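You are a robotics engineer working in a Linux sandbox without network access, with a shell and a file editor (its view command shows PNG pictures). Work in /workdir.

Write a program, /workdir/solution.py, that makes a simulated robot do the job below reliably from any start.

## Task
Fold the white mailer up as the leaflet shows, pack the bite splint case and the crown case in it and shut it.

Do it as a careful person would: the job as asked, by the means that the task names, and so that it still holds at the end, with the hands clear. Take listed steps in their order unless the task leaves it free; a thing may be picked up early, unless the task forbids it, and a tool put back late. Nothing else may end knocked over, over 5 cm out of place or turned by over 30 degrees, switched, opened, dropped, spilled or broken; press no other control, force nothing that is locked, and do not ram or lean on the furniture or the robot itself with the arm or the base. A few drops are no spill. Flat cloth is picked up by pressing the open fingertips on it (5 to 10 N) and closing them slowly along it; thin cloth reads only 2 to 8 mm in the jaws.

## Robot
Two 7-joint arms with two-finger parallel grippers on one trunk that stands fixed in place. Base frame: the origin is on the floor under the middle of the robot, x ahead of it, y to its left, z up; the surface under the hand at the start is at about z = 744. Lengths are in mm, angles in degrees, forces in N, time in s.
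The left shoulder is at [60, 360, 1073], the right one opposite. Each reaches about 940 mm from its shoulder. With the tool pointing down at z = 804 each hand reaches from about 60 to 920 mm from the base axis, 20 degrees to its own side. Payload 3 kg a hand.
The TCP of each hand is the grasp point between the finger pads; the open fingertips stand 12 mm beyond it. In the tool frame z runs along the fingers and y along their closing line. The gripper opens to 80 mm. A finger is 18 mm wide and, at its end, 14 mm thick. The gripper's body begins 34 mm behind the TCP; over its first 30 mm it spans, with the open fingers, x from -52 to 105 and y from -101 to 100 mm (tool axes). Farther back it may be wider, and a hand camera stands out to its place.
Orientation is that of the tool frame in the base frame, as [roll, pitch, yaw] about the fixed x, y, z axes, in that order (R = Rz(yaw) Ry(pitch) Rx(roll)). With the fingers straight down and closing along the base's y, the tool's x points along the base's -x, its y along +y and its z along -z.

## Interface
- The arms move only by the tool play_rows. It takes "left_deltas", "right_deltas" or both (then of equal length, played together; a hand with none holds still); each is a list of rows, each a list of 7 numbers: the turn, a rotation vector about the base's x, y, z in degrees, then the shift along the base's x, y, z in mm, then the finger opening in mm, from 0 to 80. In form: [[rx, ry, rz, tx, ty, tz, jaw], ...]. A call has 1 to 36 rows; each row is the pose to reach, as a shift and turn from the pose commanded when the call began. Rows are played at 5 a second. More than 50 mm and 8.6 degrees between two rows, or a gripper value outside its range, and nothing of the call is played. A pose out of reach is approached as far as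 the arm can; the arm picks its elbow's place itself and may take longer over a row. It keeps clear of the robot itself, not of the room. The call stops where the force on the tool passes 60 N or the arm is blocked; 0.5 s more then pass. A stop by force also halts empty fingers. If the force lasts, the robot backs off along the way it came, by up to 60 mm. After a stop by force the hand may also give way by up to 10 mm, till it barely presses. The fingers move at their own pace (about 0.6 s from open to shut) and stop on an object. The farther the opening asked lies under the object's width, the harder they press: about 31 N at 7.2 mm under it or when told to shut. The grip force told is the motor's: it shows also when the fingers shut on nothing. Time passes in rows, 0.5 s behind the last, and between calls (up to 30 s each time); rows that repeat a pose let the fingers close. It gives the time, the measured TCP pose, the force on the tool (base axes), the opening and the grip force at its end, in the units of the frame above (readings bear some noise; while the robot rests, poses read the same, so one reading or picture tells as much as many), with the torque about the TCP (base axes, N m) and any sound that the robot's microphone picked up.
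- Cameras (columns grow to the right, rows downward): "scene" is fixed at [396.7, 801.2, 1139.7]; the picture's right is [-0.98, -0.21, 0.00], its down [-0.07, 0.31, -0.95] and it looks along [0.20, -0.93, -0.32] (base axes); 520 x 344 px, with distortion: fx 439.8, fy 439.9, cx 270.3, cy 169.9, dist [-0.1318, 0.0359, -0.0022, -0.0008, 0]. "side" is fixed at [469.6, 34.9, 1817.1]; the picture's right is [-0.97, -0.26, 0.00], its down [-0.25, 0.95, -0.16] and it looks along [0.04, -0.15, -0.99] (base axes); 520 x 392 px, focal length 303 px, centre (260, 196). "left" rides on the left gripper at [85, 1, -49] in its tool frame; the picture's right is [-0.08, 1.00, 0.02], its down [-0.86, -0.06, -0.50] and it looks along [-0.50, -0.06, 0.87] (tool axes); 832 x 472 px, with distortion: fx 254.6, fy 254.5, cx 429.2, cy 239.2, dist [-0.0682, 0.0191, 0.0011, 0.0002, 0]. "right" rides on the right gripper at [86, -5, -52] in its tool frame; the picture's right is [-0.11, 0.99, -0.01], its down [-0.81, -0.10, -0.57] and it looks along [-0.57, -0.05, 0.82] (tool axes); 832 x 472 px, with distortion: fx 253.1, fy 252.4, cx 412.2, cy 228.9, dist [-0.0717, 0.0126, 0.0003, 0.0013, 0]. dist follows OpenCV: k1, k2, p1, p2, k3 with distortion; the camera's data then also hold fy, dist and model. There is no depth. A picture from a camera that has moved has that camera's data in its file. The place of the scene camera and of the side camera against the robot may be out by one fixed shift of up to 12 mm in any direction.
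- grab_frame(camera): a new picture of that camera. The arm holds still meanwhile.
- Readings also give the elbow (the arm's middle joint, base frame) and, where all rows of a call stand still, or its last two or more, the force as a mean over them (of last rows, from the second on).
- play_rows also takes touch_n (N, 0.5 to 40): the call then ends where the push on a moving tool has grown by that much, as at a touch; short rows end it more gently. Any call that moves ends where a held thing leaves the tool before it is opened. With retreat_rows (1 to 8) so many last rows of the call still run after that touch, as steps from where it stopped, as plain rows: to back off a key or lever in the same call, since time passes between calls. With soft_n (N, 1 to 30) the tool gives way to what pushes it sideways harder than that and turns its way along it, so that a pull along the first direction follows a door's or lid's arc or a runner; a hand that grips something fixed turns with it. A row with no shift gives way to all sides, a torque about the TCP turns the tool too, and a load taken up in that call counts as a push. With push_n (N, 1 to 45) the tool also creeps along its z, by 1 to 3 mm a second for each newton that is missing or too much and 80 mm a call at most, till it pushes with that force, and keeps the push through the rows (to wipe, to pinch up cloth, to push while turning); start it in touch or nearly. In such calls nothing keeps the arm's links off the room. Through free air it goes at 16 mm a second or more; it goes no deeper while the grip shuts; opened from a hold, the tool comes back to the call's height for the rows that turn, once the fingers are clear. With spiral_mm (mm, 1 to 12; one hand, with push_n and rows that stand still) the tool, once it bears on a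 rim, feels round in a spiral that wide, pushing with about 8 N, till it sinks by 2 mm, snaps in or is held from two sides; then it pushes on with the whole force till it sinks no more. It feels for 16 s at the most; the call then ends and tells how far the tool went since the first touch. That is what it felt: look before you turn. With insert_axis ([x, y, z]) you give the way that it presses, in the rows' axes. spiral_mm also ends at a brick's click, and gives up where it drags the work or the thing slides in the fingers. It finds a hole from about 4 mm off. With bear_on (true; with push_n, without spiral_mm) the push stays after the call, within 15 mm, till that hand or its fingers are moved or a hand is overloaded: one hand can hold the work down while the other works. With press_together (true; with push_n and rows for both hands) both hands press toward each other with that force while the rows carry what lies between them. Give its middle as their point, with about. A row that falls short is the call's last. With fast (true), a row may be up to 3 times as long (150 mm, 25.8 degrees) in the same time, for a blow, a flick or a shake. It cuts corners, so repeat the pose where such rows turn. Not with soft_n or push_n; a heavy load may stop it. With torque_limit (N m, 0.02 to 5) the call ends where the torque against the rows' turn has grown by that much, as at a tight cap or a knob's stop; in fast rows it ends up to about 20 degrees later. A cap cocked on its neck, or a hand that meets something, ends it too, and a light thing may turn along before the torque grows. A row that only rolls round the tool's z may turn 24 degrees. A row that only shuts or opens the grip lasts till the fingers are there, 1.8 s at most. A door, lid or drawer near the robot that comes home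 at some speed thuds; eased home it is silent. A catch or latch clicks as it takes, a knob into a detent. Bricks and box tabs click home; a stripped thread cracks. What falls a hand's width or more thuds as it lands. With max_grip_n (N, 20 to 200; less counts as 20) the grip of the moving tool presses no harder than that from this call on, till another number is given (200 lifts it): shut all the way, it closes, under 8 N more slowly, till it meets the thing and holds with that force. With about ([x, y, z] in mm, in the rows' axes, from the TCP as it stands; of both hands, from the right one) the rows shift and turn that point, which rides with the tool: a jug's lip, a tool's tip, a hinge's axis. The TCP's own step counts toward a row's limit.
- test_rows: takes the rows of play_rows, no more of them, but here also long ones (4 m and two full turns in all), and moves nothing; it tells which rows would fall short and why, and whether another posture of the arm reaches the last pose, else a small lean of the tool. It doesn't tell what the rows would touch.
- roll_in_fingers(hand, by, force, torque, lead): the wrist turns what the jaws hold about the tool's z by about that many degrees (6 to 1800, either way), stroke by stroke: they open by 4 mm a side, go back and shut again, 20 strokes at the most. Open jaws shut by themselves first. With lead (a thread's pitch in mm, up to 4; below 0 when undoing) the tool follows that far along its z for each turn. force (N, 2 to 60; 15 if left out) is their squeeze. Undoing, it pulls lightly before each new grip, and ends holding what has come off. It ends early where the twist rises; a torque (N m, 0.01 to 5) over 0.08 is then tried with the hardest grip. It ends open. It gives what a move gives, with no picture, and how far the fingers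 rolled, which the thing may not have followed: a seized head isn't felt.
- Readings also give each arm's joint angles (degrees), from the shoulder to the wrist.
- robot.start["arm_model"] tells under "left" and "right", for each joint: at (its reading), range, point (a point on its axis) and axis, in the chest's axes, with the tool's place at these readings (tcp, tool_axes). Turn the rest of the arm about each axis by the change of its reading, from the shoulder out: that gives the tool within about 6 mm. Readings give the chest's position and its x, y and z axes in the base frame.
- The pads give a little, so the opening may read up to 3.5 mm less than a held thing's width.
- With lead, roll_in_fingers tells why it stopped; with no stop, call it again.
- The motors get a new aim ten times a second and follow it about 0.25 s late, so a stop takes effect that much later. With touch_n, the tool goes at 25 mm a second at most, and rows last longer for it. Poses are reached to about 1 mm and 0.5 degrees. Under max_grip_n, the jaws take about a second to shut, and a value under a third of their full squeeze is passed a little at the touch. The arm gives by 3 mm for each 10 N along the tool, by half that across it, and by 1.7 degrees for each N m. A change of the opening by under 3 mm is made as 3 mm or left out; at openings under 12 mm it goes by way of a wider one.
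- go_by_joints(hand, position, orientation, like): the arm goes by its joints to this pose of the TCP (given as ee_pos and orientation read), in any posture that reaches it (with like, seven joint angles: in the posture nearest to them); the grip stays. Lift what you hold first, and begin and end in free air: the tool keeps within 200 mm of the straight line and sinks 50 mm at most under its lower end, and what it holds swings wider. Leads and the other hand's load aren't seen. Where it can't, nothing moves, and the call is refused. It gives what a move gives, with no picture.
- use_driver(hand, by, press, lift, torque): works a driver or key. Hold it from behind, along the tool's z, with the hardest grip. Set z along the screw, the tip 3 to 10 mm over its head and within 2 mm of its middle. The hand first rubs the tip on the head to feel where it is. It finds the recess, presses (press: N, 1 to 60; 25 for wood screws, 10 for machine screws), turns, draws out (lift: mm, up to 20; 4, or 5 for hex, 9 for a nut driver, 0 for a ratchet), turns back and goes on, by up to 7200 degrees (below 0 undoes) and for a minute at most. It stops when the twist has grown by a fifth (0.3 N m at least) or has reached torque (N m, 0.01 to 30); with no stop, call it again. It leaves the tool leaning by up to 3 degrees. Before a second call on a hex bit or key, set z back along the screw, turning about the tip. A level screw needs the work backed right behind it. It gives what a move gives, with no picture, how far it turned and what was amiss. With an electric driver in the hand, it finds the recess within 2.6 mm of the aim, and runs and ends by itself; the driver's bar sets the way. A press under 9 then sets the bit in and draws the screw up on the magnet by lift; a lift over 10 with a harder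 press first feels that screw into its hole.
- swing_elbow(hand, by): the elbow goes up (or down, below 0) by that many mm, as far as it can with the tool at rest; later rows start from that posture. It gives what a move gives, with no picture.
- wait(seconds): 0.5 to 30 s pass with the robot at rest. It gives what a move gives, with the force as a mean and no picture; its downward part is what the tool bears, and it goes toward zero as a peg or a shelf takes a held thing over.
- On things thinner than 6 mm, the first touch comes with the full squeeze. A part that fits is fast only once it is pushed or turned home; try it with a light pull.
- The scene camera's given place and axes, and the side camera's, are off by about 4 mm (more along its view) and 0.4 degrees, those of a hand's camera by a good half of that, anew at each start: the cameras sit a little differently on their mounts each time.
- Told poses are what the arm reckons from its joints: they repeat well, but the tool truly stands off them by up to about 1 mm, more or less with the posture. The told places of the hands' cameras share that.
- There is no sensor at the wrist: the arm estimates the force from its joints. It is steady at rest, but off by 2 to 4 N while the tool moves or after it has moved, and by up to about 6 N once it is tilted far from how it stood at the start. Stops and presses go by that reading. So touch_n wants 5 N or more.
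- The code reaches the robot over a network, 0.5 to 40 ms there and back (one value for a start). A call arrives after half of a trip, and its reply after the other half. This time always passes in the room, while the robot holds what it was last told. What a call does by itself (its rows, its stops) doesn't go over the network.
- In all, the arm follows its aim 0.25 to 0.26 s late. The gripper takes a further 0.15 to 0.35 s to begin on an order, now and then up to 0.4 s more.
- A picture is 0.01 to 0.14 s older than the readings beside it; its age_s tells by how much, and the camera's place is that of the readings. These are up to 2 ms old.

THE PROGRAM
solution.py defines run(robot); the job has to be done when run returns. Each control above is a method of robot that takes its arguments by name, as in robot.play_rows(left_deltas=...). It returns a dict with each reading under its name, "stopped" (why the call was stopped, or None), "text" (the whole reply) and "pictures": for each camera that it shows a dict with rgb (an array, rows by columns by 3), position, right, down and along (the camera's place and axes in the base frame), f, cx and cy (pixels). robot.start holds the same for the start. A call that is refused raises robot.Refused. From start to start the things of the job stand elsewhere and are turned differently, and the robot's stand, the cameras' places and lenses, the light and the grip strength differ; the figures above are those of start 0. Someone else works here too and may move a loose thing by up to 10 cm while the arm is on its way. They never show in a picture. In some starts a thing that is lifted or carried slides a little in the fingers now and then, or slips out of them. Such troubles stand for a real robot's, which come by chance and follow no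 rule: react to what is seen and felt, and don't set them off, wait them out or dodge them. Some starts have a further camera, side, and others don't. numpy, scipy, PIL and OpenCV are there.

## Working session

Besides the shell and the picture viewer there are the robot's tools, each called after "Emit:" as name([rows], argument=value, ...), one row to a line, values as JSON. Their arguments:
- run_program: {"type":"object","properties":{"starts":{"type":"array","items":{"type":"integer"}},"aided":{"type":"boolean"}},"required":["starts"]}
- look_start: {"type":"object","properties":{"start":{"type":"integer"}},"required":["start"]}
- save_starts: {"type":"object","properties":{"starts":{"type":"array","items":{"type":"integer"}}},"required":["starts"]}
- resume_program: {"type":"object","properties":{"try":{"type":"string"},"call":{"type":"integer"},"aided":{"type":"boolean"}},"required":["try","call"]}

Start 0 reads:
time_s: 0.0
left_ee_pos: [516.5, 106.8, 1050.5]
left_orientation: [-180.0, 0.0, 180.0]
left_contact_force: [0.0, 0.0, 0.0]
left_torque: [0.0, 0.0, 0.0]
left_width: 80.0
left_finger_force: 0.1
left_joint angles: [24.4, -3.1, 4.6, 125.4, 0.3, 57.7, 28.8]
left_elbow: [115.9, 327.0, 1393.0]
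right_ee_pos: [554.7, -369.9, 1047.5]
right_orientation: [180.0, -0.1, -180.0]
right_contact_force: [0.0, 0.0, 0.0]
right_torque: [0.0, 0.0, 0.0]
right_width: 80.0
right_finger_force: 0.0
right_joint angles: [-2.0, -7.4, 0.8, 130.8, 0.2, 56.8, -1.3]
right_elbow: [100.9, -359.9, 1397.0]
chest position: [0.0, 0.0, 1072.9]
chest axes: [[1.0, 0.0, 0.0], [0.0, 1.0, 0.0], [0.0, 0.0, 1.0]]
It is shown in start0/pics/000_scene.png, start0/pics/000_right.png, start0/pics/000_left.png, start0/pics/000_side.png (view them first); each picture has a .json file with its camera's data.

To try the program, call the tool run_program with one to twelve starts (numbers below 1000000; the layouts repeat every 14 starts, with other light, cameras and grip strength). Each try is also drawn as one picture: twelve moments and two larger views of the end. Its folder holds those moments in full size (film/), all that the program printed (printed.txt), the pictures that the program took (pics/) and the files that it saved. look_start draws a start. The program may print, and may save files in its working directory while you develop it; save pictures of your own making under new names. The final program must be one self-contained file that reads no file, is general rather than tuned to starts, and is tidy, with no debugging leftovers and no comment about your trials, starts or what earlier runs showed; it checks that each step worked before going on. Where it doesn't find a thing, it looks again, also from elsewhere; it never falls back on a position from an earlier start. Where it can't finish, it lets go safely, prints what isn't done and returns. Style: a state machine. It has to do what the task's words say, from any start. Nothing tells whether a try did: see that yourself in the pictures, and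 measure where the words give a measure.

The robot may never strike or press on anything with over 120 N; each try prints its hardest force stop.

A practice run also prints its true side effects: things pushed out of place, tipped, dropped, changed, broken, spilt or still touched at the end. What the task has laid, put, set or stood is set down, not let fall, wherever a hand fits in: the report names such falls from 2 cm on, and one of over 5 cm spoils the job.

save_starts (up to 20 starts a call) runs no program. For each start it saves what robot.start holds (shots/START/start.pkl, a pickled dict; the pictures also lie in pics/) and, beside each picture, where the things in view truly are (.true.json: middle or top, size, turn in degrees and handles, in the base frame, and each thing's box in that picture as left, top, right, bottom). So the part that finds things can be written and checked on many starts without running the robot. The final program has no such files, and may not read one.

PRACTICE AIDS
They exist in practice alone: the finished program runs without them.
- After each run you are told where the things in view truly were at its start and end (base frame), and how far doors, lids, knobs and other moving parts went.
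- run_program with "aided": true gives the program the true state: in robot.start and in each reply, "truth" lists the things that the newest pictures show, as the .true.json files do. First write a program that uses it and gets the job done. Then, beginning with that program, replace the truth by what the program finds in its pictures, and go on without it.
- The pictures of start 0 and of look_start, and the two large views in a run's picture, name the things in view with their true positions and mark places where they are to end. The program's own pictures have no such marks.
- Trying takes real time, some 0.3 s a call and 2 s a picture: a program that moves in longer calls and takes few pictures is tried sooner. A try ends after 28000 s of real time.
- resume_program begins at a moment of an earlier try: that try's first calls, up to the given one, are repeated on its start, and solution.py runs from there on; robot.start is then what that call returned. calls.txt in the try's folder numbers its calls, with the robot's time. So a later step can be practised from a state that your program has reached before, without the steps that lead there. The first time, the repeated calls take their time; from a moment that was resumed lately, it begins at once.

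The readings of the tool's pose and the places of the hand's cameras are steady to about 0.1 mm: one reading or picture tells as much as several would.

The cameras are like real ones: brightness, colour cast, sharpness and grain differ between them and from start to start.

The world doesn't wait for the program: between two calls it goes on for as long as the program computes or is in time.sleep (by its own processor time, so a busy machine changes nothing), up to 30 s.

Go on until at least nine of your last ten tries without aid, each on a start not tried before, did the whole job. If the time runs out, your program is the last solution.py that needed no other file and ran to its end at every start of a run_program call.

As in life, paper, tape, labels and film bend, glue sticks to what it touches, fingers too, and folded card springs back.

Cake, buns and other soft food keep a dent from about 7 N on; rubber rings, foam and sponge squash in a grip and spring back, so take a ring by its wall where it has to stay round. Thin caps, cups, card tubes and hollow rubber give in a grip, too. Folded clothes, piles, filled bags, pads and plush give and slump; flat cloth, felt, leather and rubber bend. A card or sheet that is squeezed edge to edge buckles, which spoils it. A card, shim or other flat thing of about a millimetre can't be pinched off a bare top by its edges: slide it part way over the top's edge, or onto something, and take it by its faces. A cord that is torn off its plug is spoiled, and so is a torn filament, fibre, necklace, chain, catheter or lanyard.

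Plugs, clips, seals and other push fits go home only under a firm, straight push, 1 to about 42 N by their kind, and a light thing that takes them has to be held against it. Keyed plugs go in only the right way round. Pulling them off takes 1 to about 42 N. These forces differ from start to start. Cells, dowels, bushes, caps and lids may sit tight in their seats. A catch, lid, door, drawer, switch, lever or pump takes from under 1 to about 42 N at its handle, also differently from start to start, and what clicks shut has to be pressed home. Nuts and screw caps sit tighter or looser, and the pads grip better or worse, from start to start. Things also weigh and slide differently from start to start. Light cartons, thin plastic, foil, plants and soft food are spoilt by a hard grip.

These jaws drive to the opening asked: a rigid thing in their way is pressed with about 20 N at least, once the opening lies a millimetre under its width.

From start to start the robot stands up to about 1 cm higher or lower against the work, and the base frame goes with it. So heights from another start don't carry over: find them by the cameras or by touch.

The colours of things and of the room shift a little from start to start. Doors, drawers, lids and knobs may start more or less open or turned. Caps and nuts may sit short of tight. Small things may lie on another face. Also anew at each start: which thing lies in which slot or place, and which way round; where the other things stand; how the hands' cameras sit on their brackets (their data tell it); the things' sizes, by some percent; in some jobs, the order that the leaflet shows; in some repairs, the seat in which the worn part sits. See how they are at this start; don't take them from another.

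```bash
cd /workdir; ls -laR . | head -60; cat start0/pics/*.json | head -150; nproc; python3 -V
```

```text
.:
total 16
drwxr-xr-x  4 agent agent 4096 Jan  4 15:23 .
drwxr-xr-x 22 root  root  4096 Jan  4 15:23 ..
drwxr-xr-x  2 agent agent 4096 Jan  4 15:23 pics
drwxr-xr-x  3 agent agent 4096 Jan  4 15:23 start0

./pics:
total 8
drwxr-xr-x 2 agent agent 4096 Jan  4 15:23 .
drwxr-xr-x 4 agent agent 4096 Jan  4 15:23 ..

./start0:
total 12
drwxr-xr-x 3 agent agent 4096 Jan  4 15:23 .
drwxr-xr-x 4 agent agent 4096 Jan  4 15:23 ..
drwxr-xr-x 2 agent agent 4096 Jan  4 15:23 pics

./start0/pics:
total 1604
drwxr-xr-x 2 agent agent   4096 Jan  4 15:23 .
drwxr-xr-x 3 agent agent   4096 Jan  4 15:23 ..
-rw-r--r-- 1 agent agent    276 Jan  1  1970 000_left.json
-rw-r--r-- 1 agent agent 492667 Jan  1  1970 000_left.png
-rw-r--r-- 1 agent agent    275 Jan  1  1970 000_right.json
-rw-r--r-- 1 agent agent 529364 Jan  1  1970 000_right.png
-rw-r--r-- 1 agent agent    277 Jan  1  1970 000_scene.json
-rw-r--r-- 1 agent agent 227366 Jan  1  1970 000_scene.png
-rw-r--r-- 1 agent agent    196 Jan  1  1970 000_side.json
-rw-r--r-- 1 agent agent 359202 Jan  1  1970 000_side.png
{"position": [431.3, 108.8, 1099.9], "right": [0.0815, 0.9965, -0.0217], "down": [0.8638, -0.0597, 0.5002], "along": [0.4971, -0.0595, -0.8656], "f": 254.6, "cx": 429.2, "cy": 239.2, "fy": 254.5, "dist": [-0.0682, 0.0191, 0.0011, 0.0002, 0], "model": "radial", "age_s": 0.042}{"position": [468.3, -374.1, 1099.9], "right": [0.1098, 0.9939, 0.0105], "down": [0.8157, -0.0962, 0.5703], "along": [0.5679, -0.0541, -0.8213], "f": 253.1, "cx": 412.2, "cy": 228.9, "fy": 252.4, "dist": [-0.0717, 0.0126, 0.0003, 0.0013, 0], "model": "radial", "age_s": 0.04}{"position": [396.7, 801.2, 1139.7], "right": [-0.9781, -0.2081, 0.0], "down":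 [-0.0665, 0.3125, -0.9476], "along": [0.1972, -0.9269, -0.3195], "f": 439.8, "cx": 270.3, "cy": 169.9, "fy": 439.9, "dist": [-0.1318, 0.0359, -0.0022, -0.0008, 0], "model": "radial", "age_s": 0.099}{"position": [469.6, 34.9, 1817.1], "right": [-0.9663, -0.2575, 0.0], "down": [-0.2544, 0.9544, -0.1561], "along": [0.0402, -0.1509, -0.9877], "f": 303.1, "cx": 260.0, "cy": 196.0, "age_s": 0.067}2
Python 3.13.15
```

View /workdir/start0/pics/000_scene.png

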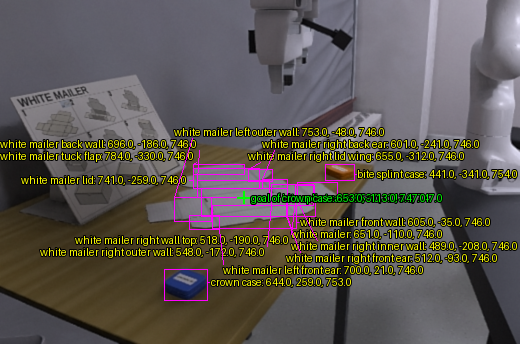

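View /workdir/start0/pics/000_right.png

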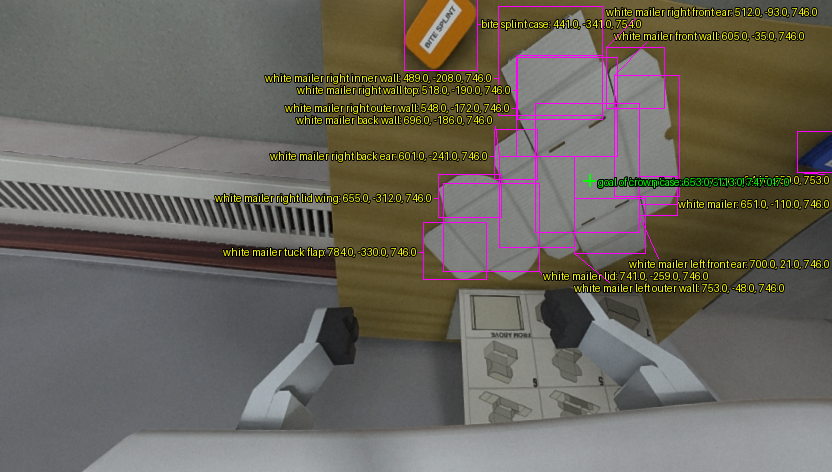

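View /workdir/start0/pics/000_left.png

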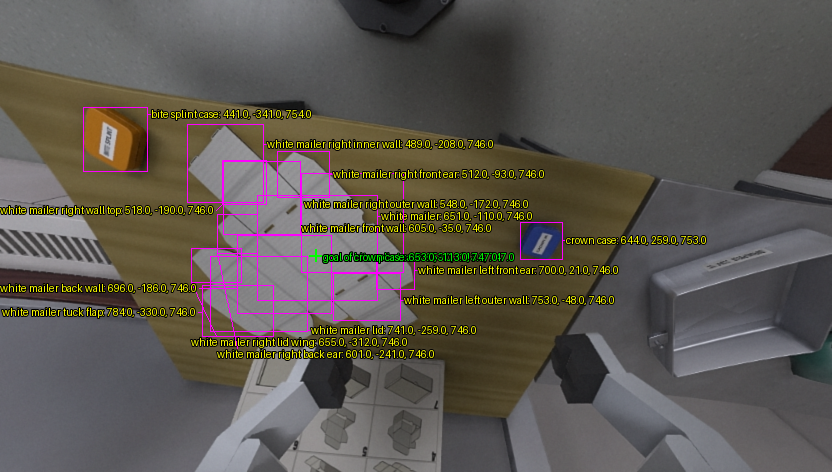

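View /workdir/start0/pics/000_side.png

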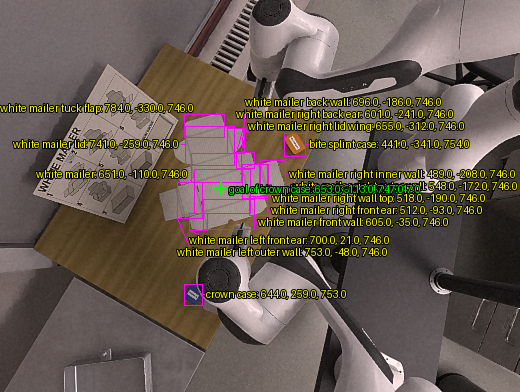

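Emit:
save_starts(starts=[0,1,2,3,4,5,6,7,8,9,10,11,12,13,14,15,16,17,18,19])

```text
shots/0: start.pkl, pics/000_scene.true.json, pics/000_right.true.json, pics/000_left.true.json, pics/000_side.true.json
shots/1: start.pkl, pics/000_scene.true.json, pics/000_right.true.json, pics/000_left.true.json, pics/000_side.true.json
shots/2: start.pkl, pics/000_scene.true.json, pics/000_right.true.json, pics/000_left.true.json, pics/000_side.true.json
shots/3: start.pkl, pics/000_scene.true.json, pics/000_right.true.json, pics/000_left.true.json, pics/000_side.true.json
shots/4: start.pkl, pics/000_scene.true.json, pics/000_right.true.json, pics/000_left.true.json, pics/000_side.true.json
shots/5: start.pkl, pics/000_scene.true.json, pics/000_right.true.json, pics/000_left.true.json, pics/000_side.true.json
shots/6: start.pkl, pics/000_scene.true.json, pics/000_right.true.json, pics/000_left.true.json, pics/000_side.true.json
shots/7: start.pkl, pics/000_scene.true.json, pics/000_right.true.json, pics/000_left.true.json, pics/000_side.true.json
shots/8: start.pkl, pics/000_scene.true.json, pics/000_right.true.json, pics/000_left.true.json, pics/000_side.true.json
shots/9: start.pkl, pics/000_scene.true.json, pics/000_right.true.json, pics/000_left.true.json, pics/000_side.true.json
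shots/10: start.pkl, pics/000_scene.true.json, pics/000_right.true.json, pics/000_left.true.json, pics/000_side.true.json
shots/11: start.pkl, pics/000_scene.true.json, pics/000_right.true.json, pics/000_left.true.json, pics/000_side.true.json
shots/12: start.pkl, pics/000_scene.true.json, pics/000_right.true.json, pics/000_left.true.json, pics/000_side.true.json
shots/13: start.pkl, pics/000_scene.true.json, pics/000_right.true.json, pics/000_left.true.json, pics/000_side.true.json
shots/14: start.pkl, pics/000_scene.true.json, pics/000_right.true.json, pics/000_left.true.json, pics/000_side.true.json
shots/15: start.pkl, pics/000_scene.true.json, pics/000_right.true.json, pics/000_left.true.json, pics/000_side.true.json
shots/16: start.pkl, pics/000_scene.true.json, pics/000_right.true.json, pics/000_left.true.json, pics/000_side.true.json
shots/17: start.pkl, pics/000_scene.true.json, pics/000_right.true.json, pics/000_left.true.json, pics/000_side.true.json
shots/18: start.pkl, pics/000_scene.true.json, pics/000_right.true.json, pics/000_left.true.json, pics/000_side.true.json
shots/19: start.pkl, pics/000_scene.true.json, pics/000_right.true.json, pics/000_left.true.json, pics/000_side.true.json
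```

```bash
cd /workdir; ls shots/0 shots/0/pics; cat shots/0/pics/000_side.true.json; python3 -c "
import pickle
d=pickle.load(open('shots/0/start.pkl','rb'))
for k,v in d.items():
    if k=='pictures':
        for c,p in v.items(): print(c,{a:(b if a!='rgb' else b.shape) for a,b in p.items()})
    else: print(k,':',v)
"; pip list 2>/dev/null; free -g
```

```text
shots/0:
pics
start.pkl

shots/0/pics:
000_left.json
000_left.png
000_left.true.json
000_right.json
000_right.png
000_right.true.json
000_scene.json
000_scene.png
000_scene.true.json
000_side.json
000_side.png
000_side.true.json
{"time_s": 0.0, "things": [{"name": "white mailer", "centre": [651.0, -110.0, 746.0], "size": [176.0, 113.0, 3.0], "yaw": -149.0, "tilt": 0, "foot_top_z": [744.0, 747.0], "box": [194, 169, 250, 213]}, {"name": "bite splint case", "centre": [441.0, -341.0, 754.0], "size": [74.0, 51.0, 20.0], "yaw": 135.0, "tilt": 0, "foot_top_z": [744.0, 764.0], "box": [284, 133, 305, 156]}, {"name": "white mailer inside", "top": [653.0, -113.0, 747.0], "size": [132.0, 86.0], "yaw": -149.0}, {"name": "crown case", "centre": [644.0, 259.0, 753.0], "size": [52.0, 52.0, 18.0], "yaw": 161.0, "tilt": 0, "foot_top_z": [744.0, 762.0], "box": [184, 284, 202, 305]}, {"name": "white mailer right lid wing", "centre": [655.0, -312.0, 746.0], "handles": [[642.0, -333.0, 746.0]], "moves": "turns", "axis": [-0.52, 0.86, 0.0], "pivot": [674.0, -298.0, 746.0], "now": 0.0, "shut_open": [90.0, 0.0], "box": [227, 128, 244, 153]}, {"name": "white mailer right back ear", "centre": [601.0, -241.0, 746.0], "handles": [[583.0, -248.0, 746.0]], "moves": "turns", "axis": [-0.52, 0.86, 0.0], "pivot": [624.0, -230.0, 746.0], "now": 0.0, "shut_open": [90.0, 0.0], "box": [236, 152, 254, 168]}, {"name": "white mailer front wall", "centre":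 [605.0, -35.0, 746.0], "moves": "turns", "axis": [0.86, 0.52, 0.0], "pivot": [621.0, -62.0, 746.0], "now": 0.0, "shut_open": [90.0, 0.0], "box": [203, 199, 254, 229]}, {"name": "white mailer right inner wall", "centre": [489.0, -208.0, 746.0], "handles": [[469.0, -220.0, 746.0]], "moves": "turns", "axis": [-0.52, 0.86, 0.0], "pivot": [515.0, -192.0, 746.0], "now": 0.0, "shut_open": [90.0, 0.0], "box": [260, 160, 285, 192]}, {"name": "white mailer right wall top", "centre": [518.0, -190.0, 746.0], "moves": "turns", "axis": [-0.52, 0.86, 0.0], "pivot": [521.0, -188.0, 746.0], "now": 0.0, "shut_open": [90.0, 0.0], "box": [259, 164, 268, 193]}, {"name": "white mailer right outer wall", "centre": [548.0, -172.0, 746.0], "moves": "turns", "axis": [-0.52, 0.86, 0.0], "pivot": [575.0, -156.0, 746.0], "now": -0.0, "shut_open": [90.0, 0.0], "box": [242, 164, 267, 198]}, {"name": "white mailer right front ear", "centre": [512.0, -93.0, 746.0], "handles": [[497.0, -106.0, 746.0]], "moves": "turns", "axis": [-0.52, 0.86, 0.0], "pivot": [532.0, -78.0, 746.0], "now": -0.0, "shut_open": [90.0, 0.0], "box": [249, 196, 267, 215]}, {"name": "white mailer left front ear", "centre": [700.0, 21.0, 746.0], "handles": [[718.0, 28.0, 746.0]], "moves": "turns", "axis": [0.52, -0.86, 0.0], "pivot": [677.0, 10.0, 746.0], "now": -0.0, "shut_open": [90.0, 0.0], "box": [189, 213, 207, 230]}, {"name": "white mailer lid", "centre": [741.0, -259.0, 746.0], "moves": "turns", "axis": [-0.86, -0.52, 0.0], "pivot": [712.0, -212.0, 746.0], "now": -0.0, "shut_open": [90.0, 0.0], "box": [185, 126, 234, 165]}, {"name": "white mailer tuck flap", "centre": [784.0, -330.0, 746.0], "handles": [[794.0, -347.0, 746.0]], "moves": "turns", "axis": [-0.86, -0.52, 0.0], "pivot": [769.0, -306.0, 746.0], "now": -0.0, "shut_open":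 [90.0, 0.0], "box": [184, 114, 224, 137]}, {"name": "white mailer back wall", "centre": [696.0, -186.0, 746.0], "moves": "turns", "axis": [-0.86, -0.52, 0.0], "pivot": [680.0, -158.0, 746.0], "now": -0.0, "shut_open": [90.0, 0.0], "box": [191, 153, 241, 182]}, {"name": "white mailer left outer wall", "centre": [753.0, -48.0, 746.0], "moves": "turns", "axis": [0.52, -0.86, 0.0], "pivot": [726.0, -64.0, 746.0], "now": -0.0, "shut_open": [90.0, 0.0], "box": [177, 182, 202, 218]}]}stopped : None
text : time_s: 0.0
left_ee_pos: [516.5, 106.8, 1050.5]
left_orientation: [-180.0, 0.0, 180.0]
left_contact_force: [0.0, 0.0, 0.0]
left_torque: [0.0, 0.0, 0.0]
left_width: 80.0
left_finger_force: 0.1
left_joint angles: [24.4, -3.1, 4.6, 125.4, 0.3, 57.7, 28.8]
left_elbow: [115.9, 327.0, 1393.0]
right_ee_pos: [554.7, -369.9, 1047.5]
right_orientation: [180.0, -0.1, -180.0]
right_contact_force: [0.0, 0.0, 0.0]
right_torque: [0.0, 0.0, 0.0]
right_width: 80.0
right_finger_force: 0.0
right_joint angles: [-2.0, -7.4, 0.8, 130.8, 0.2, 56.8, -1.3]
right_elbow: [100.9, -359.9, 1397.0]
chest position: [0.0, 0.0, 1072.9]
chest axes: [[1.0, 0.0, 0.0], [0.0, 1.0, 0.0], [0.0, 0.0, 1.0]]
time_s : 0.0
left_ee_pos : [516.5, 106.8, 1050.5]
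left_orientation : [-180.0, 0.0, 180.0]
left_contact_force : [0.0, 0.0, 0.0]
left_torque : [0.0, 0.0, 0.0]
left_width : 80.0
left_finger_force : 0.1
left_joint angles : [24.4, -3.1, 4.6, 125.4, 0.3, 57.7, 28.8]
left_elbow : [115.9, 327.0, 1393.0]
right_ee_pos : [554.7, -369.9, 1047.5]
right_orientation : [180.0, -0.1, -180.0]
right_contact_force : [0.0, 0.0, 0.0]
right_torque : [0.0, 0.0, 0.0]
right_width : 80.0
right_finger_force : 0.0
right_joint angles : [-2.0, -7.4, 0.8, 130.8, 0.2, 56.8, -1.3]
right_elbow : [100.9, -359.9, 1397.0]
chest position : [0.0, 0.0, 1072.9]
chest axes : [[1.0, 0.0, 0.0], [0.0, 1.0, 0.0], [0.0, 0.0, 1.0]]
scene {'position': array([ 396.7,  801.2, 1139.7]), 'right': array([-0.9781, -0.2081,  0.    ]), 'down': array([-0.0665,  0.3125, -0.9476]), 'along': array([ 0.1972, -0.9269, -0.3195]), 'f': 439.8, 'cx': 270.3, 'cy': 169.9, 'fy': 439.9, 'dist': array([-0.1318,  0.0359, -0.0022, -0.0008,  0.    ]), 'model': 'radial', 'age_s': 0.099, 'rgb': (344, 520, 3)}
right {'position': array([ 468.3, -374.1, 1099.9]), 'right': array([0.1098, 0.9939, 0.0105]), 'down': array([ 0.8157, -0.0962,  0.5703]), 'along': array([ 0.5679, -0.0541, -0.8213]), 'f': 253.1, 'cx': 412.2, 'cy': 228.9, 'fy': 252.4, 'dist': array([-0.0717,  0.0126,  0.0003,  0.0013,  0.    ]), 'model': 'radial', 'age_s': 0.04, 'rgb': (472, 832, 3)}
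left {'position': array([ 431.3,  108.8, 1099.9]), 'right': array([ 0.0815,  0.9965, -0.0217]), 'down': array([ 0.8638, -0.0597,  0.5002]), 'along': array([ 0.4971, -0.0595, -0.8656]), 'f': 254.6, 'cx': 429.2, 'cy': 239.2, 'fy': 254.5, 'dist': array([-0.0682,  0.0191,  0.0011,  0.0002,  0.    ]), 'model': 'radial', 'age_s': 0.042, 'rgb': (472, 832, 3)}
side {'position': array([ 469.6,   34.9, 1817.1]), 'right': array([-0.9663, -0.2575,  0.    ]), 'down': array([-0.2544,  0.9544, -0.1561]), 'along': array([ 0.0402, -0.1509, -0.9877]), 'f': 303.1, 'cx': 260.0, 'cy': 196.0, 'age_s': 0.067, 'rgb': (392, 520, 3)}
arm_model : {'left': {'at': [24.38, -3.12, 4.59, 125.41, 0.29, 57.71, 28.8], 'range': [[-164.0, 164.0], [-99.0, 99.0], [-164.0, 164.0], [6.0, 174.0], [-164.0, 164.0], [-33.0, 179.0], [-209.0, 119.0]], 'point': [[60.0, 360.0, 0.0], [60.0, 360.0, 0.0], [44.3, 367.1, 315.5], [116.4, 327.2, 320.0], [439.2, 149.2, 184.6], [439.2, 149.2, 184.6], [516.3, 106.8, 77.6]], 'axis': [[0.0, 0.0, -1.0], [0.4128, 0.9108, 0.0], [0.0496, -0.0225, -0.9985], [0.4843, 0.8749, 0.0044], [-0.7407, 0.4074, 0.5343], [0.4819, 0.8762, 0.0], [0.0001, -0.0001, 1.0]], 'slides': [False, False, False, False, False, False, False], 'tcp': [516.3, 106.8, -22.4], 'tool_axes': [[-1.0, 0.0002, 0.0001], [0.0002, 1.0, 0.0001], [-0.0001, 0.0001, -1.0]]}, 'right': {'at': [-1.98, -7.43, 0.78, 130.77, 0.17, 56.77, -1.32], 'range': [[-164.0, 164.0], [-99.0, 99.0], [-164.0, 164.0], [6.0, 174.0], [-164.0, 164.0], [-33.0, 179.0], [-209.0, 119.0]], 'point': [[60.0, -360.0, 0.0], [60.0, -360.0, 0.0], [19.1, -358.6, 313.3], [100.9, -360.3, 324.0], [467.0, -368.2, 181.9], [467.0, -368.2, 181.9], [554.8, -370.1, 74.7]], 'axis': [[0.0, 0.0, 1.0], [0.0345, 0.9994, 0.0], [-0.1293, 0.0045, 0.9916], [0.021, 0.9998, -0.0018],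 [0.8352, -0.0185, -0.5496], [0.0227, 0.9997, 0.0008], [-0.0018, 0.0008, -1.0]], 'slides': [False, False, False, False, False, False, False], 'tcp': [554.6, -370.1, -25.3], 'tool_axes': [[-1.0, -0.0003, 0.0018], [-0.0003, 1.0, 0.0008], [-0.0018, 0.0008, -1.0]]}}
               total        used        free      shared  buff/cache   available
Mem:               3           0           3           0           0           3
Swap:              0           0           0
```

```bash
cd /workdir; mkdir -p v; python3 -c "
from PIL import Image
ims=[Image.open(f'shots/{i}/pics/000_side.png') for i in range(16)]
print([i.size for i in ims])
W=Image.new('RGB',(520*4,392*4))
for i,m in enumerate(ims): W.paste(m,((i%4)*520,(i//4)*392))
W.save('v/side.png')
ims=[Image.open(f'shots/{i}/pics/000_scene.png') for i in range(16)]
W=Image.new('RGB',(520*4,344*4))
for i,m in enumerate(ims): W.paste(m,((i%4)*520,(i//4)*344))
W.save('v/scene.png')
"
```

```text
[(520, 392), (520, 392), (520, 392), (520, 392), (520, 392), (520, 392), (520, 392), (520, 392), (520, 392), (520, 392), (520, 392), (520, 392), (520, 392), (520, 392), (520, 392), (520, 392)]
```

View /workdir/v/side.png

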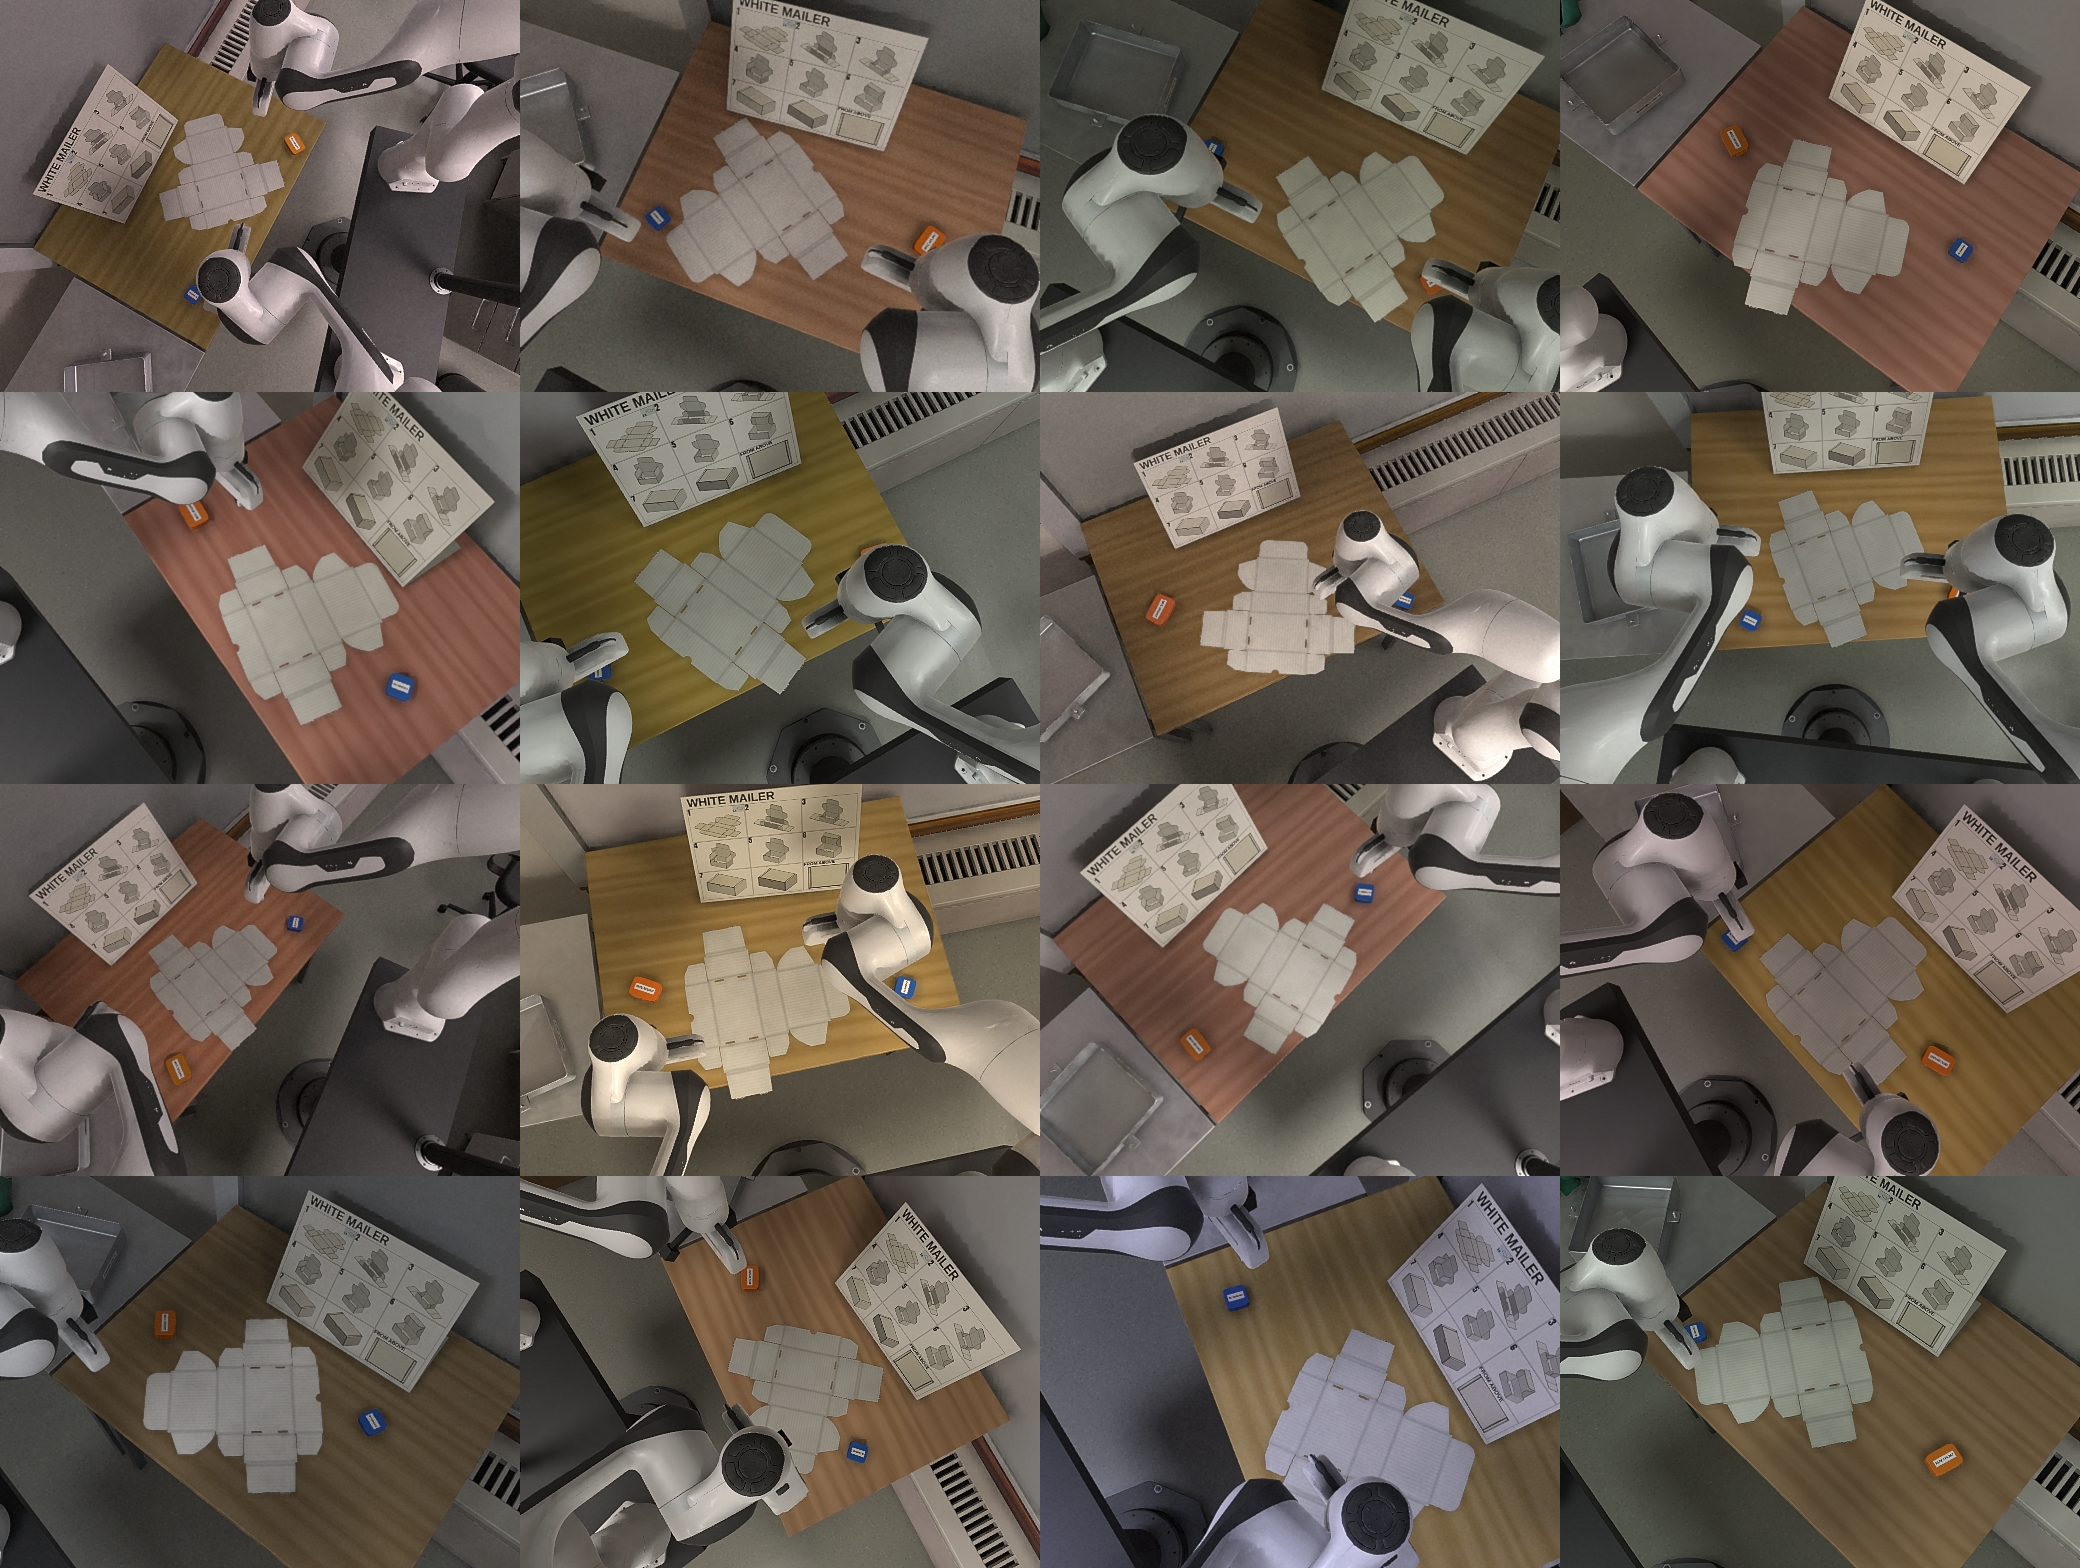

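View /workdir/v/scene.png

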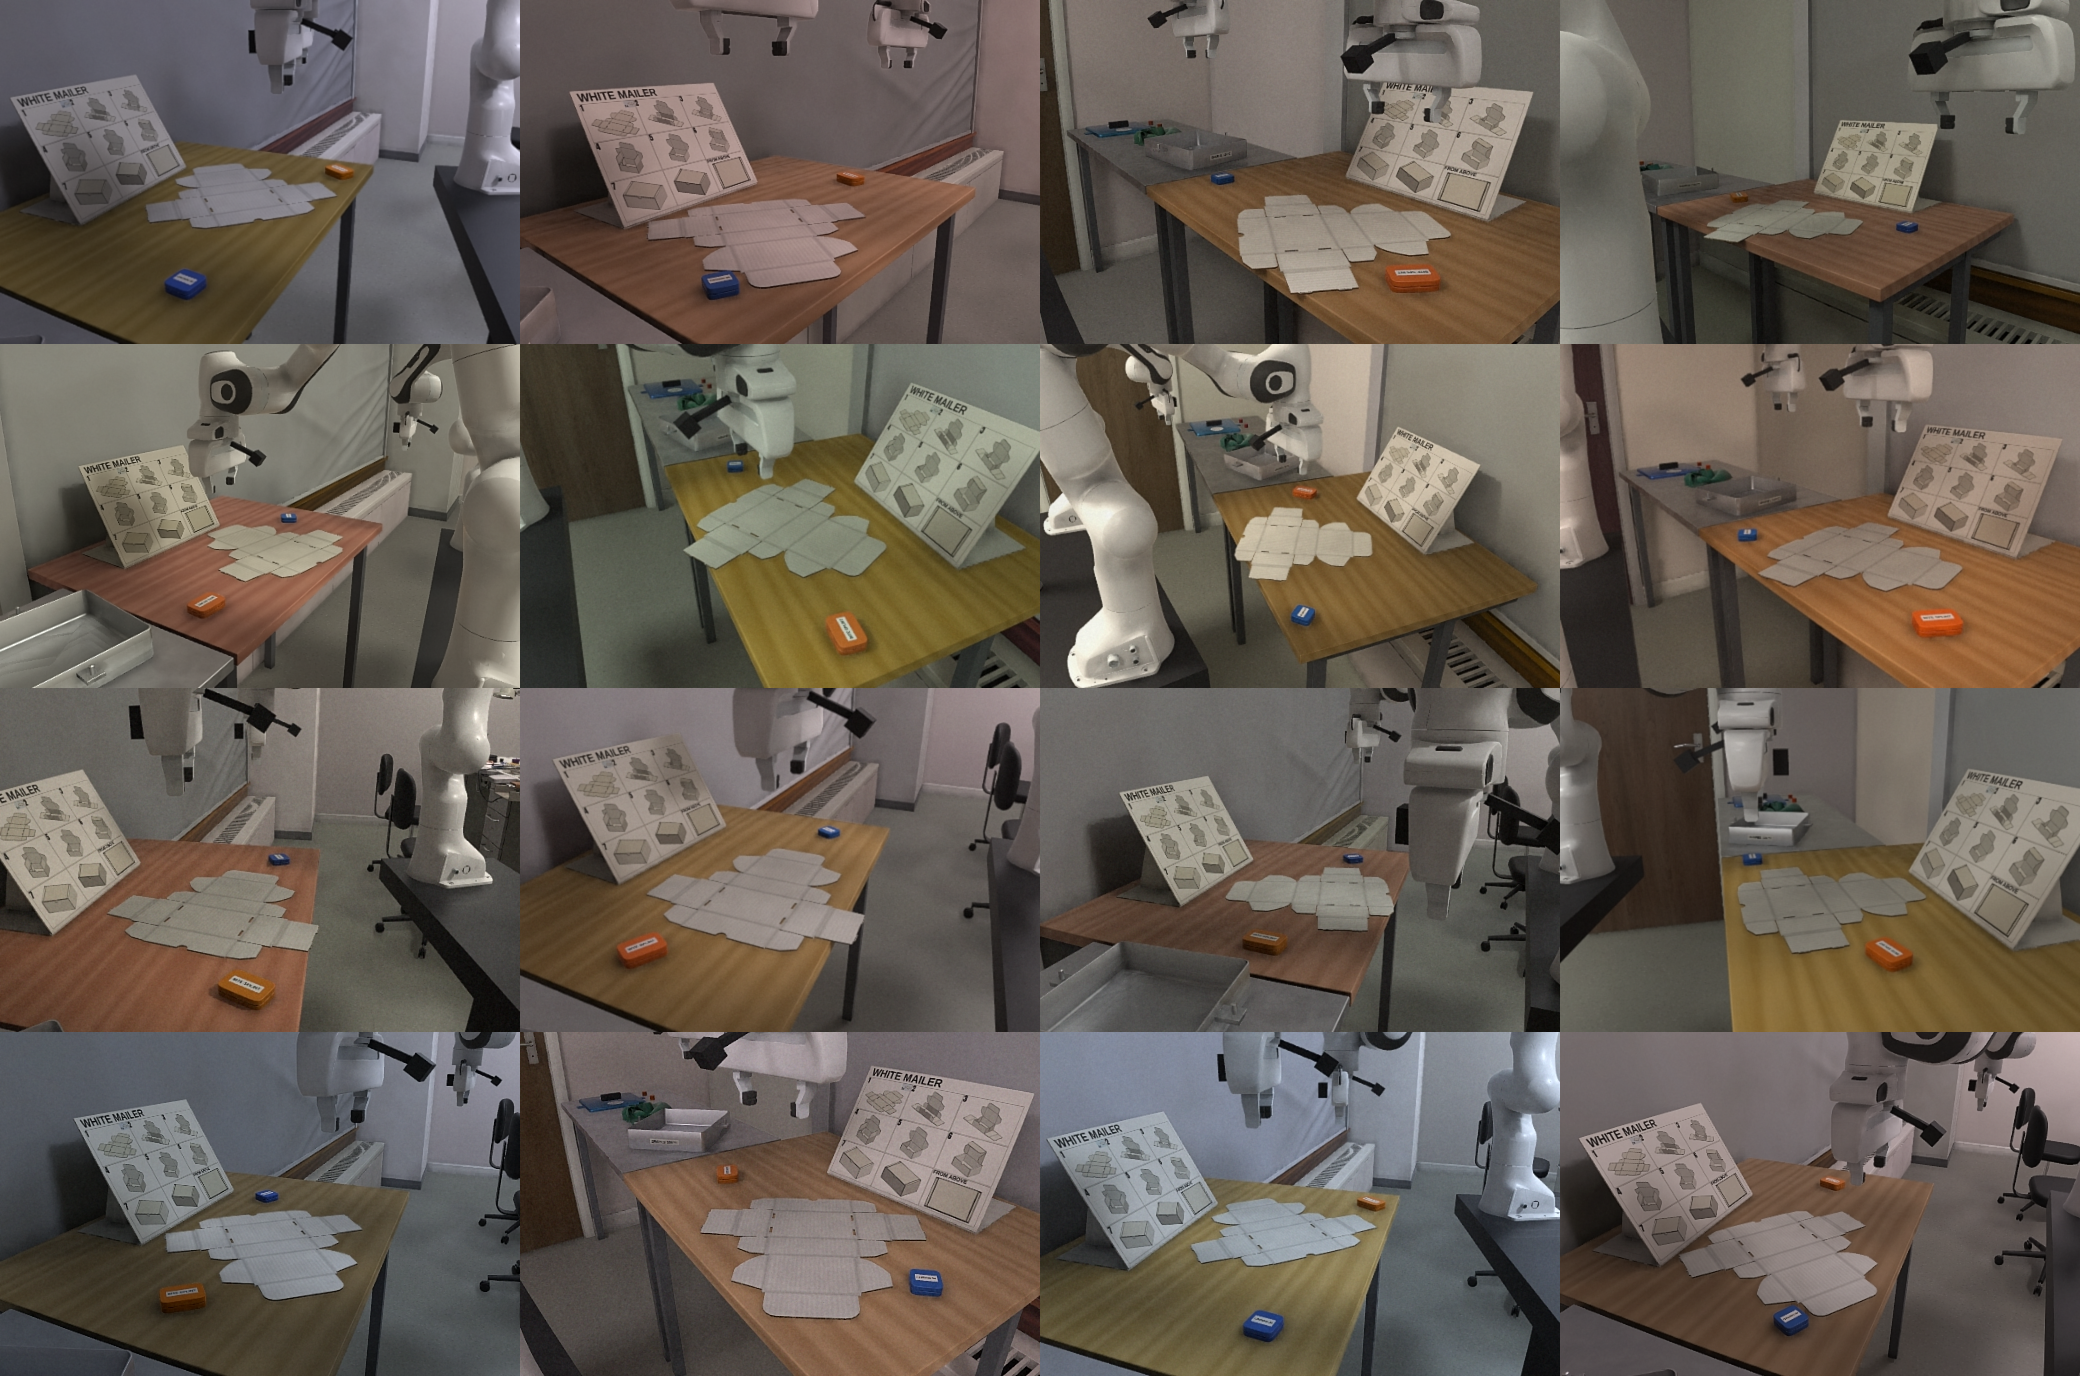

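```bash
cd /workdir; cat > tab.py <<'E'
import json,glob,numpy as np,pickle,sys
def truth(i):
    T={}
    for f in glob.glob(f'shots/{i}/pics/*.true.json'):
        for t in json.load(open(f))['things']: T[t['name']]=t
    return T
if __name__=='__main__':
  for i in range(20):
    T=truth(i); m=T['white mailer']
    d=pickle.load(open(f'shots/{i}/start.pkl','rb'))
    print(i,m['centre'],m['size'],m['yaw'],m['foot_top_z'],'| in',T['white mailer inside']['size'],'| S',T['bite splint case']['centre'],T['bite splint case']['size'],T['bite splint case']['yaw'],'| C',T['crown case']['centre'],T['crown case']['size'],len(T),list(d['pictures']))
  for i in [1,3,5,12,13]:
    T=truth(i); m=T['white mailer']; c=np.array(m['centre']); a=T['white mailer front wall']['axis']
    y=np.radians(m['yaw']); R=np.array([[np.cos(y),-np.sin(y),0],[np.sin(y),np.cos(y),0],[0,0,1]])
    print('---',i,m['size'])
    for n in sorted(T):
        t=T[n]
        if 'pivot' in t: print(n.ljust(32),'piv',np.round((np.array(t['pivot'])-c)@R,1),'c',np.round((np.array(t['centre'])-c)@R,1),'ax',np.round(np.array(t['axis'])@R,1),'h',[np.round((np.array(h)-c)@R,1) for h in t.get('handles',[])],t['now'],t['shut_open'])
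        else: print(n,t)
E
python3 tab.py
```

```text
0 [651.0, -110.0, 746.0] [176.0, 113.0, 3.0] -149.0 [744.0, 747.0] | in [132.0, 86.0] | S [441.0, -341.0, 754.0] [74.0, 51.0, 20.0] 135.0 | C [644.0, 259.0, 753.0] [52.0, 52.0, 18.0] 16 ['scene', 'right', 'left', 'side']
1 [748.0, 207.0, 740.0] [176.0, 113.0, 3.0] 61.0 [739.0, 742.0] | in [132.0, 86.0] | S [794.0, -170.0, 750.0] [72.0, 50.0, 22.0] -13.0 | C [567.0, 441.0, 748.0] [47.0, 47.0, 18.0] 15 ['scene', 'right', 'left', 'side']
2 [590.0, -103.0, 739.0] [176.0, 113.0, 3.0] -119.0 [737.0, 740.0] | in [132.0, 86.0] | S [600.0, -359.0, 747.0] [76.0, 52.0, 19.0] 145.0 | C [640.0, 294.0, 746.0] [52.0, 52.0, 18.0] 16 ['scene', 'right', 'left', 'side']
3 [579.0, 277.0, 737.0] [176.0, 113.0, 3.0] -147.0 [735.0, 738.0] | in [132.0, 86.0] | S [619.0, 537.0, 745.0] [78.0, 54.0, 19.0] -104.0 | C [827.0, -56.0, 744.0] [47.0, 47.0, 17.0] 5 ['scene', 'right', 'left', 'side']
4 [570.0, -102.0, 732.0] [176.0, 113.0, 3.0] -109.0 [731.0, 734.0] | in [132.0, 86.0] | S [614.0, 277.0, 741.0] [80.0, 55.0, 19.0] 77.0 | C [672.0, -383.0, 740.0] [54.0, 54.0, 18.0] 14 ['scene', 'right', 'left', 'side']
5 [614.0, 45.0, 750.0] [176.0, 113.0, 3.0] -156.0 [749.0, 752.0] | in [132.0, 86.0] | S [566.0, -358.0, 759.0] [72.0, 50.0, 20.0] 80.0 | C [642.0, 339.0, 758.0] [47.0, 47.0, 18.0] 16 ['scene', 'right', 'left', 'side']
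6 [555.0, -98.0, 736.0] [176.0, 113.0, 3.0] -128.0 [735.0, 738.0] | in [132.0, 86.0] | S [805.0, 145.0, 745.0] [84.0, 58.0, 22.0] 122.0 | C [419.0, -453.0, 744.0] [48.0, 48.0, 18.0] 16 ['scene', 'right', 'left', 'side']
7 [638.0, 131.0, 732.0] [176.0, 113.0, 3.0] -154.0 [730.0, 733.0] | in [132.0, 86.0] | S [610.0, -256.0, 740.0] [74.0, 51.0, 20.0] -21.0 | C [468.0, 307.0, 739.0] [48.0, 48.0, 18.0] 16 ['scene', 'right', 'left', 'side']
8 [643.0, -117.0, 741.0] [176.0, 113.0, 3.0] 159.0 [739.0, 742.0] | in [132.0, 86.0] | S [570.0, 128.0, 749.0] [80.0, 55.0, 19.0] 145.0 | C [468.0, -472.0, 748.0] [53.0, 53.0, 17.0] 16 ['scene', 'right', 'left', 'side']
9 [625.0, 100.0, 736.0] [176.0, 113.0, 3.0] -180.0 [735.0, 738.0] | in [132.0, 86.0] | S [719.0, 318.0, 745.0] [75.0, 52.0, 20.0] -120.0 | C [593.0, -335.0, 743.0] [50.0, 50.0, 17.0] 16 ['scene', 'right', 'left', 'side']
10 [600.0, 163.0, 750.0] [176.0, 113.0, 3.0] -69.0 [748.0, 751.0] | in [132.0, 86.0] | S [626.0, 500.0, 759.0] [77.0, 53.0, 21.0] -177.0 | C [677.0, -132.0, 757.0] [53.0, 53.0, 17.0] 13 ['scene', 'right', 'left', 'side']
11 [614.0, 134.0, 736.0] [176.0, 113.0, 3.0] -79.0 [734.0, 737.0] | in [132.0, 86.0] | S [764.0, -119.0, 744.0] [74.0, 51.0, 19.0] 118.0 | C [496.0, 419.0, 744.0] [53.0, 53.0, 19.0] 16 ['scene', 'right', 'left', 'side']
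12 [710.0, 158.0, 750.0] [176.0, 113.0, 3.0] 48.0 [749.0, 752.0] | in [132.0, 86.0] | S [662.0, 477.0, 759.0] [72.0, 50.0, 20.0] -131.0 | C [837.0, -48.0, 758.0] [51.0, 51.0, 18.0] 11 ['scene', 'right', 'left', 'side']
13 [667.0, -262.0, 736.0] [176.0, 113.0, 3.0] 132.0 [735.0, 738.0] | in [132.0, 86.0] | S [699.0, 62.0, 745.0] [76.0, 53.0, 21.0] 54.0 | C [642.0, -532.0, 743.0] [50.0, 50.0, 17.0] 16 ['scene', 'right', 'left', 'side']
14 [651.0, -110.0, 746.0] [176.0, 113.0, 3.0] -149.0 [744.0, 747.0] | in [132.0, 86.0] | S [441.0, -341.0, 754.0] [74.0, 51.0, 20.0] 135.0 | C [644.0, 259.0, 753.0] [52.0, 52.0, 18.0] 16 ['scene', 'right', 'left', 'side']
15 [748.0, 206.0, 740.0] [176.0, 113.0, 3.0] 61.0 [739.0, 742.0] | in [132.0, 86.0] | S [794.0, -170.0, 750.0] [72.0, 50.0, 22.0] -13.0 | C [567.0, 441.0, 748.0] [47.0, 47.0, 18.0] 16 ['scene', 'right', 'left', 'side']
16 [590.0, -103.0, 739.0] [176.0, 113.0, 3.0] -119.0 [737.0, 740.0] | in [132.0, 86.0] | S [600.0, -359.0, 747.0] [76.0, 52.0, 19.0] 145.0 | C [640.0, 294.0, 746.0] [52.0, 52.0, 18.0] 16 ['scene', 'right', 'left', 'side']
17 [579.0, 277.0, 737.0] [176.0, 113.0, 3.0] -147.0 [735.0, 738.0] | in [132.0, 86.0] | S [619.0, 537.0, 745.0] [78.0, 54.0, 19.0] -104.0 | C [827.0, -56.0, 744.0] [47.0, 47.0, 17.0] 16 ['scene', 'right', 'left', 'side']
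18 [570.0, -102.0, 732.0] [176.0, 113.0, 3.0] -109.0 [731.0, 734.0] | in [132.0, 86.0] | S [614.0, 277.0, 741.0] [80.0, 55.0, 19.0] 77.0 | C [672.0, -383.0, 740.0] [54.0, 54.0, 18.0] 16 ['scene', 'right', 'left', 'side']
19 [614.0, 45.0, 750.0] [176.0, 113.0, 3.0] -156.0 [749.0, 752.0] | in [132.0, 86.0] | S [566.0, -358.0, 759.0] [72.0, 50.0, 20.0] 80.0 | C [642.0, 339.0, 758.0] [47.0, 47.0, 18.0] 16 ['scene', 'right', 'left', 'side']Traceback (most recent call last):
  File "/workdir/tab.py", line 13, in <module>
    T=truth(i); m=T['white mailer']; c=np.array(m['centre']); a=T['white mailer front wall']['axis']
                                                                ~^^^^^^^^^^^^^^^^^^^^^^^^^^^
KeyError: 'white mailer front wall'
```

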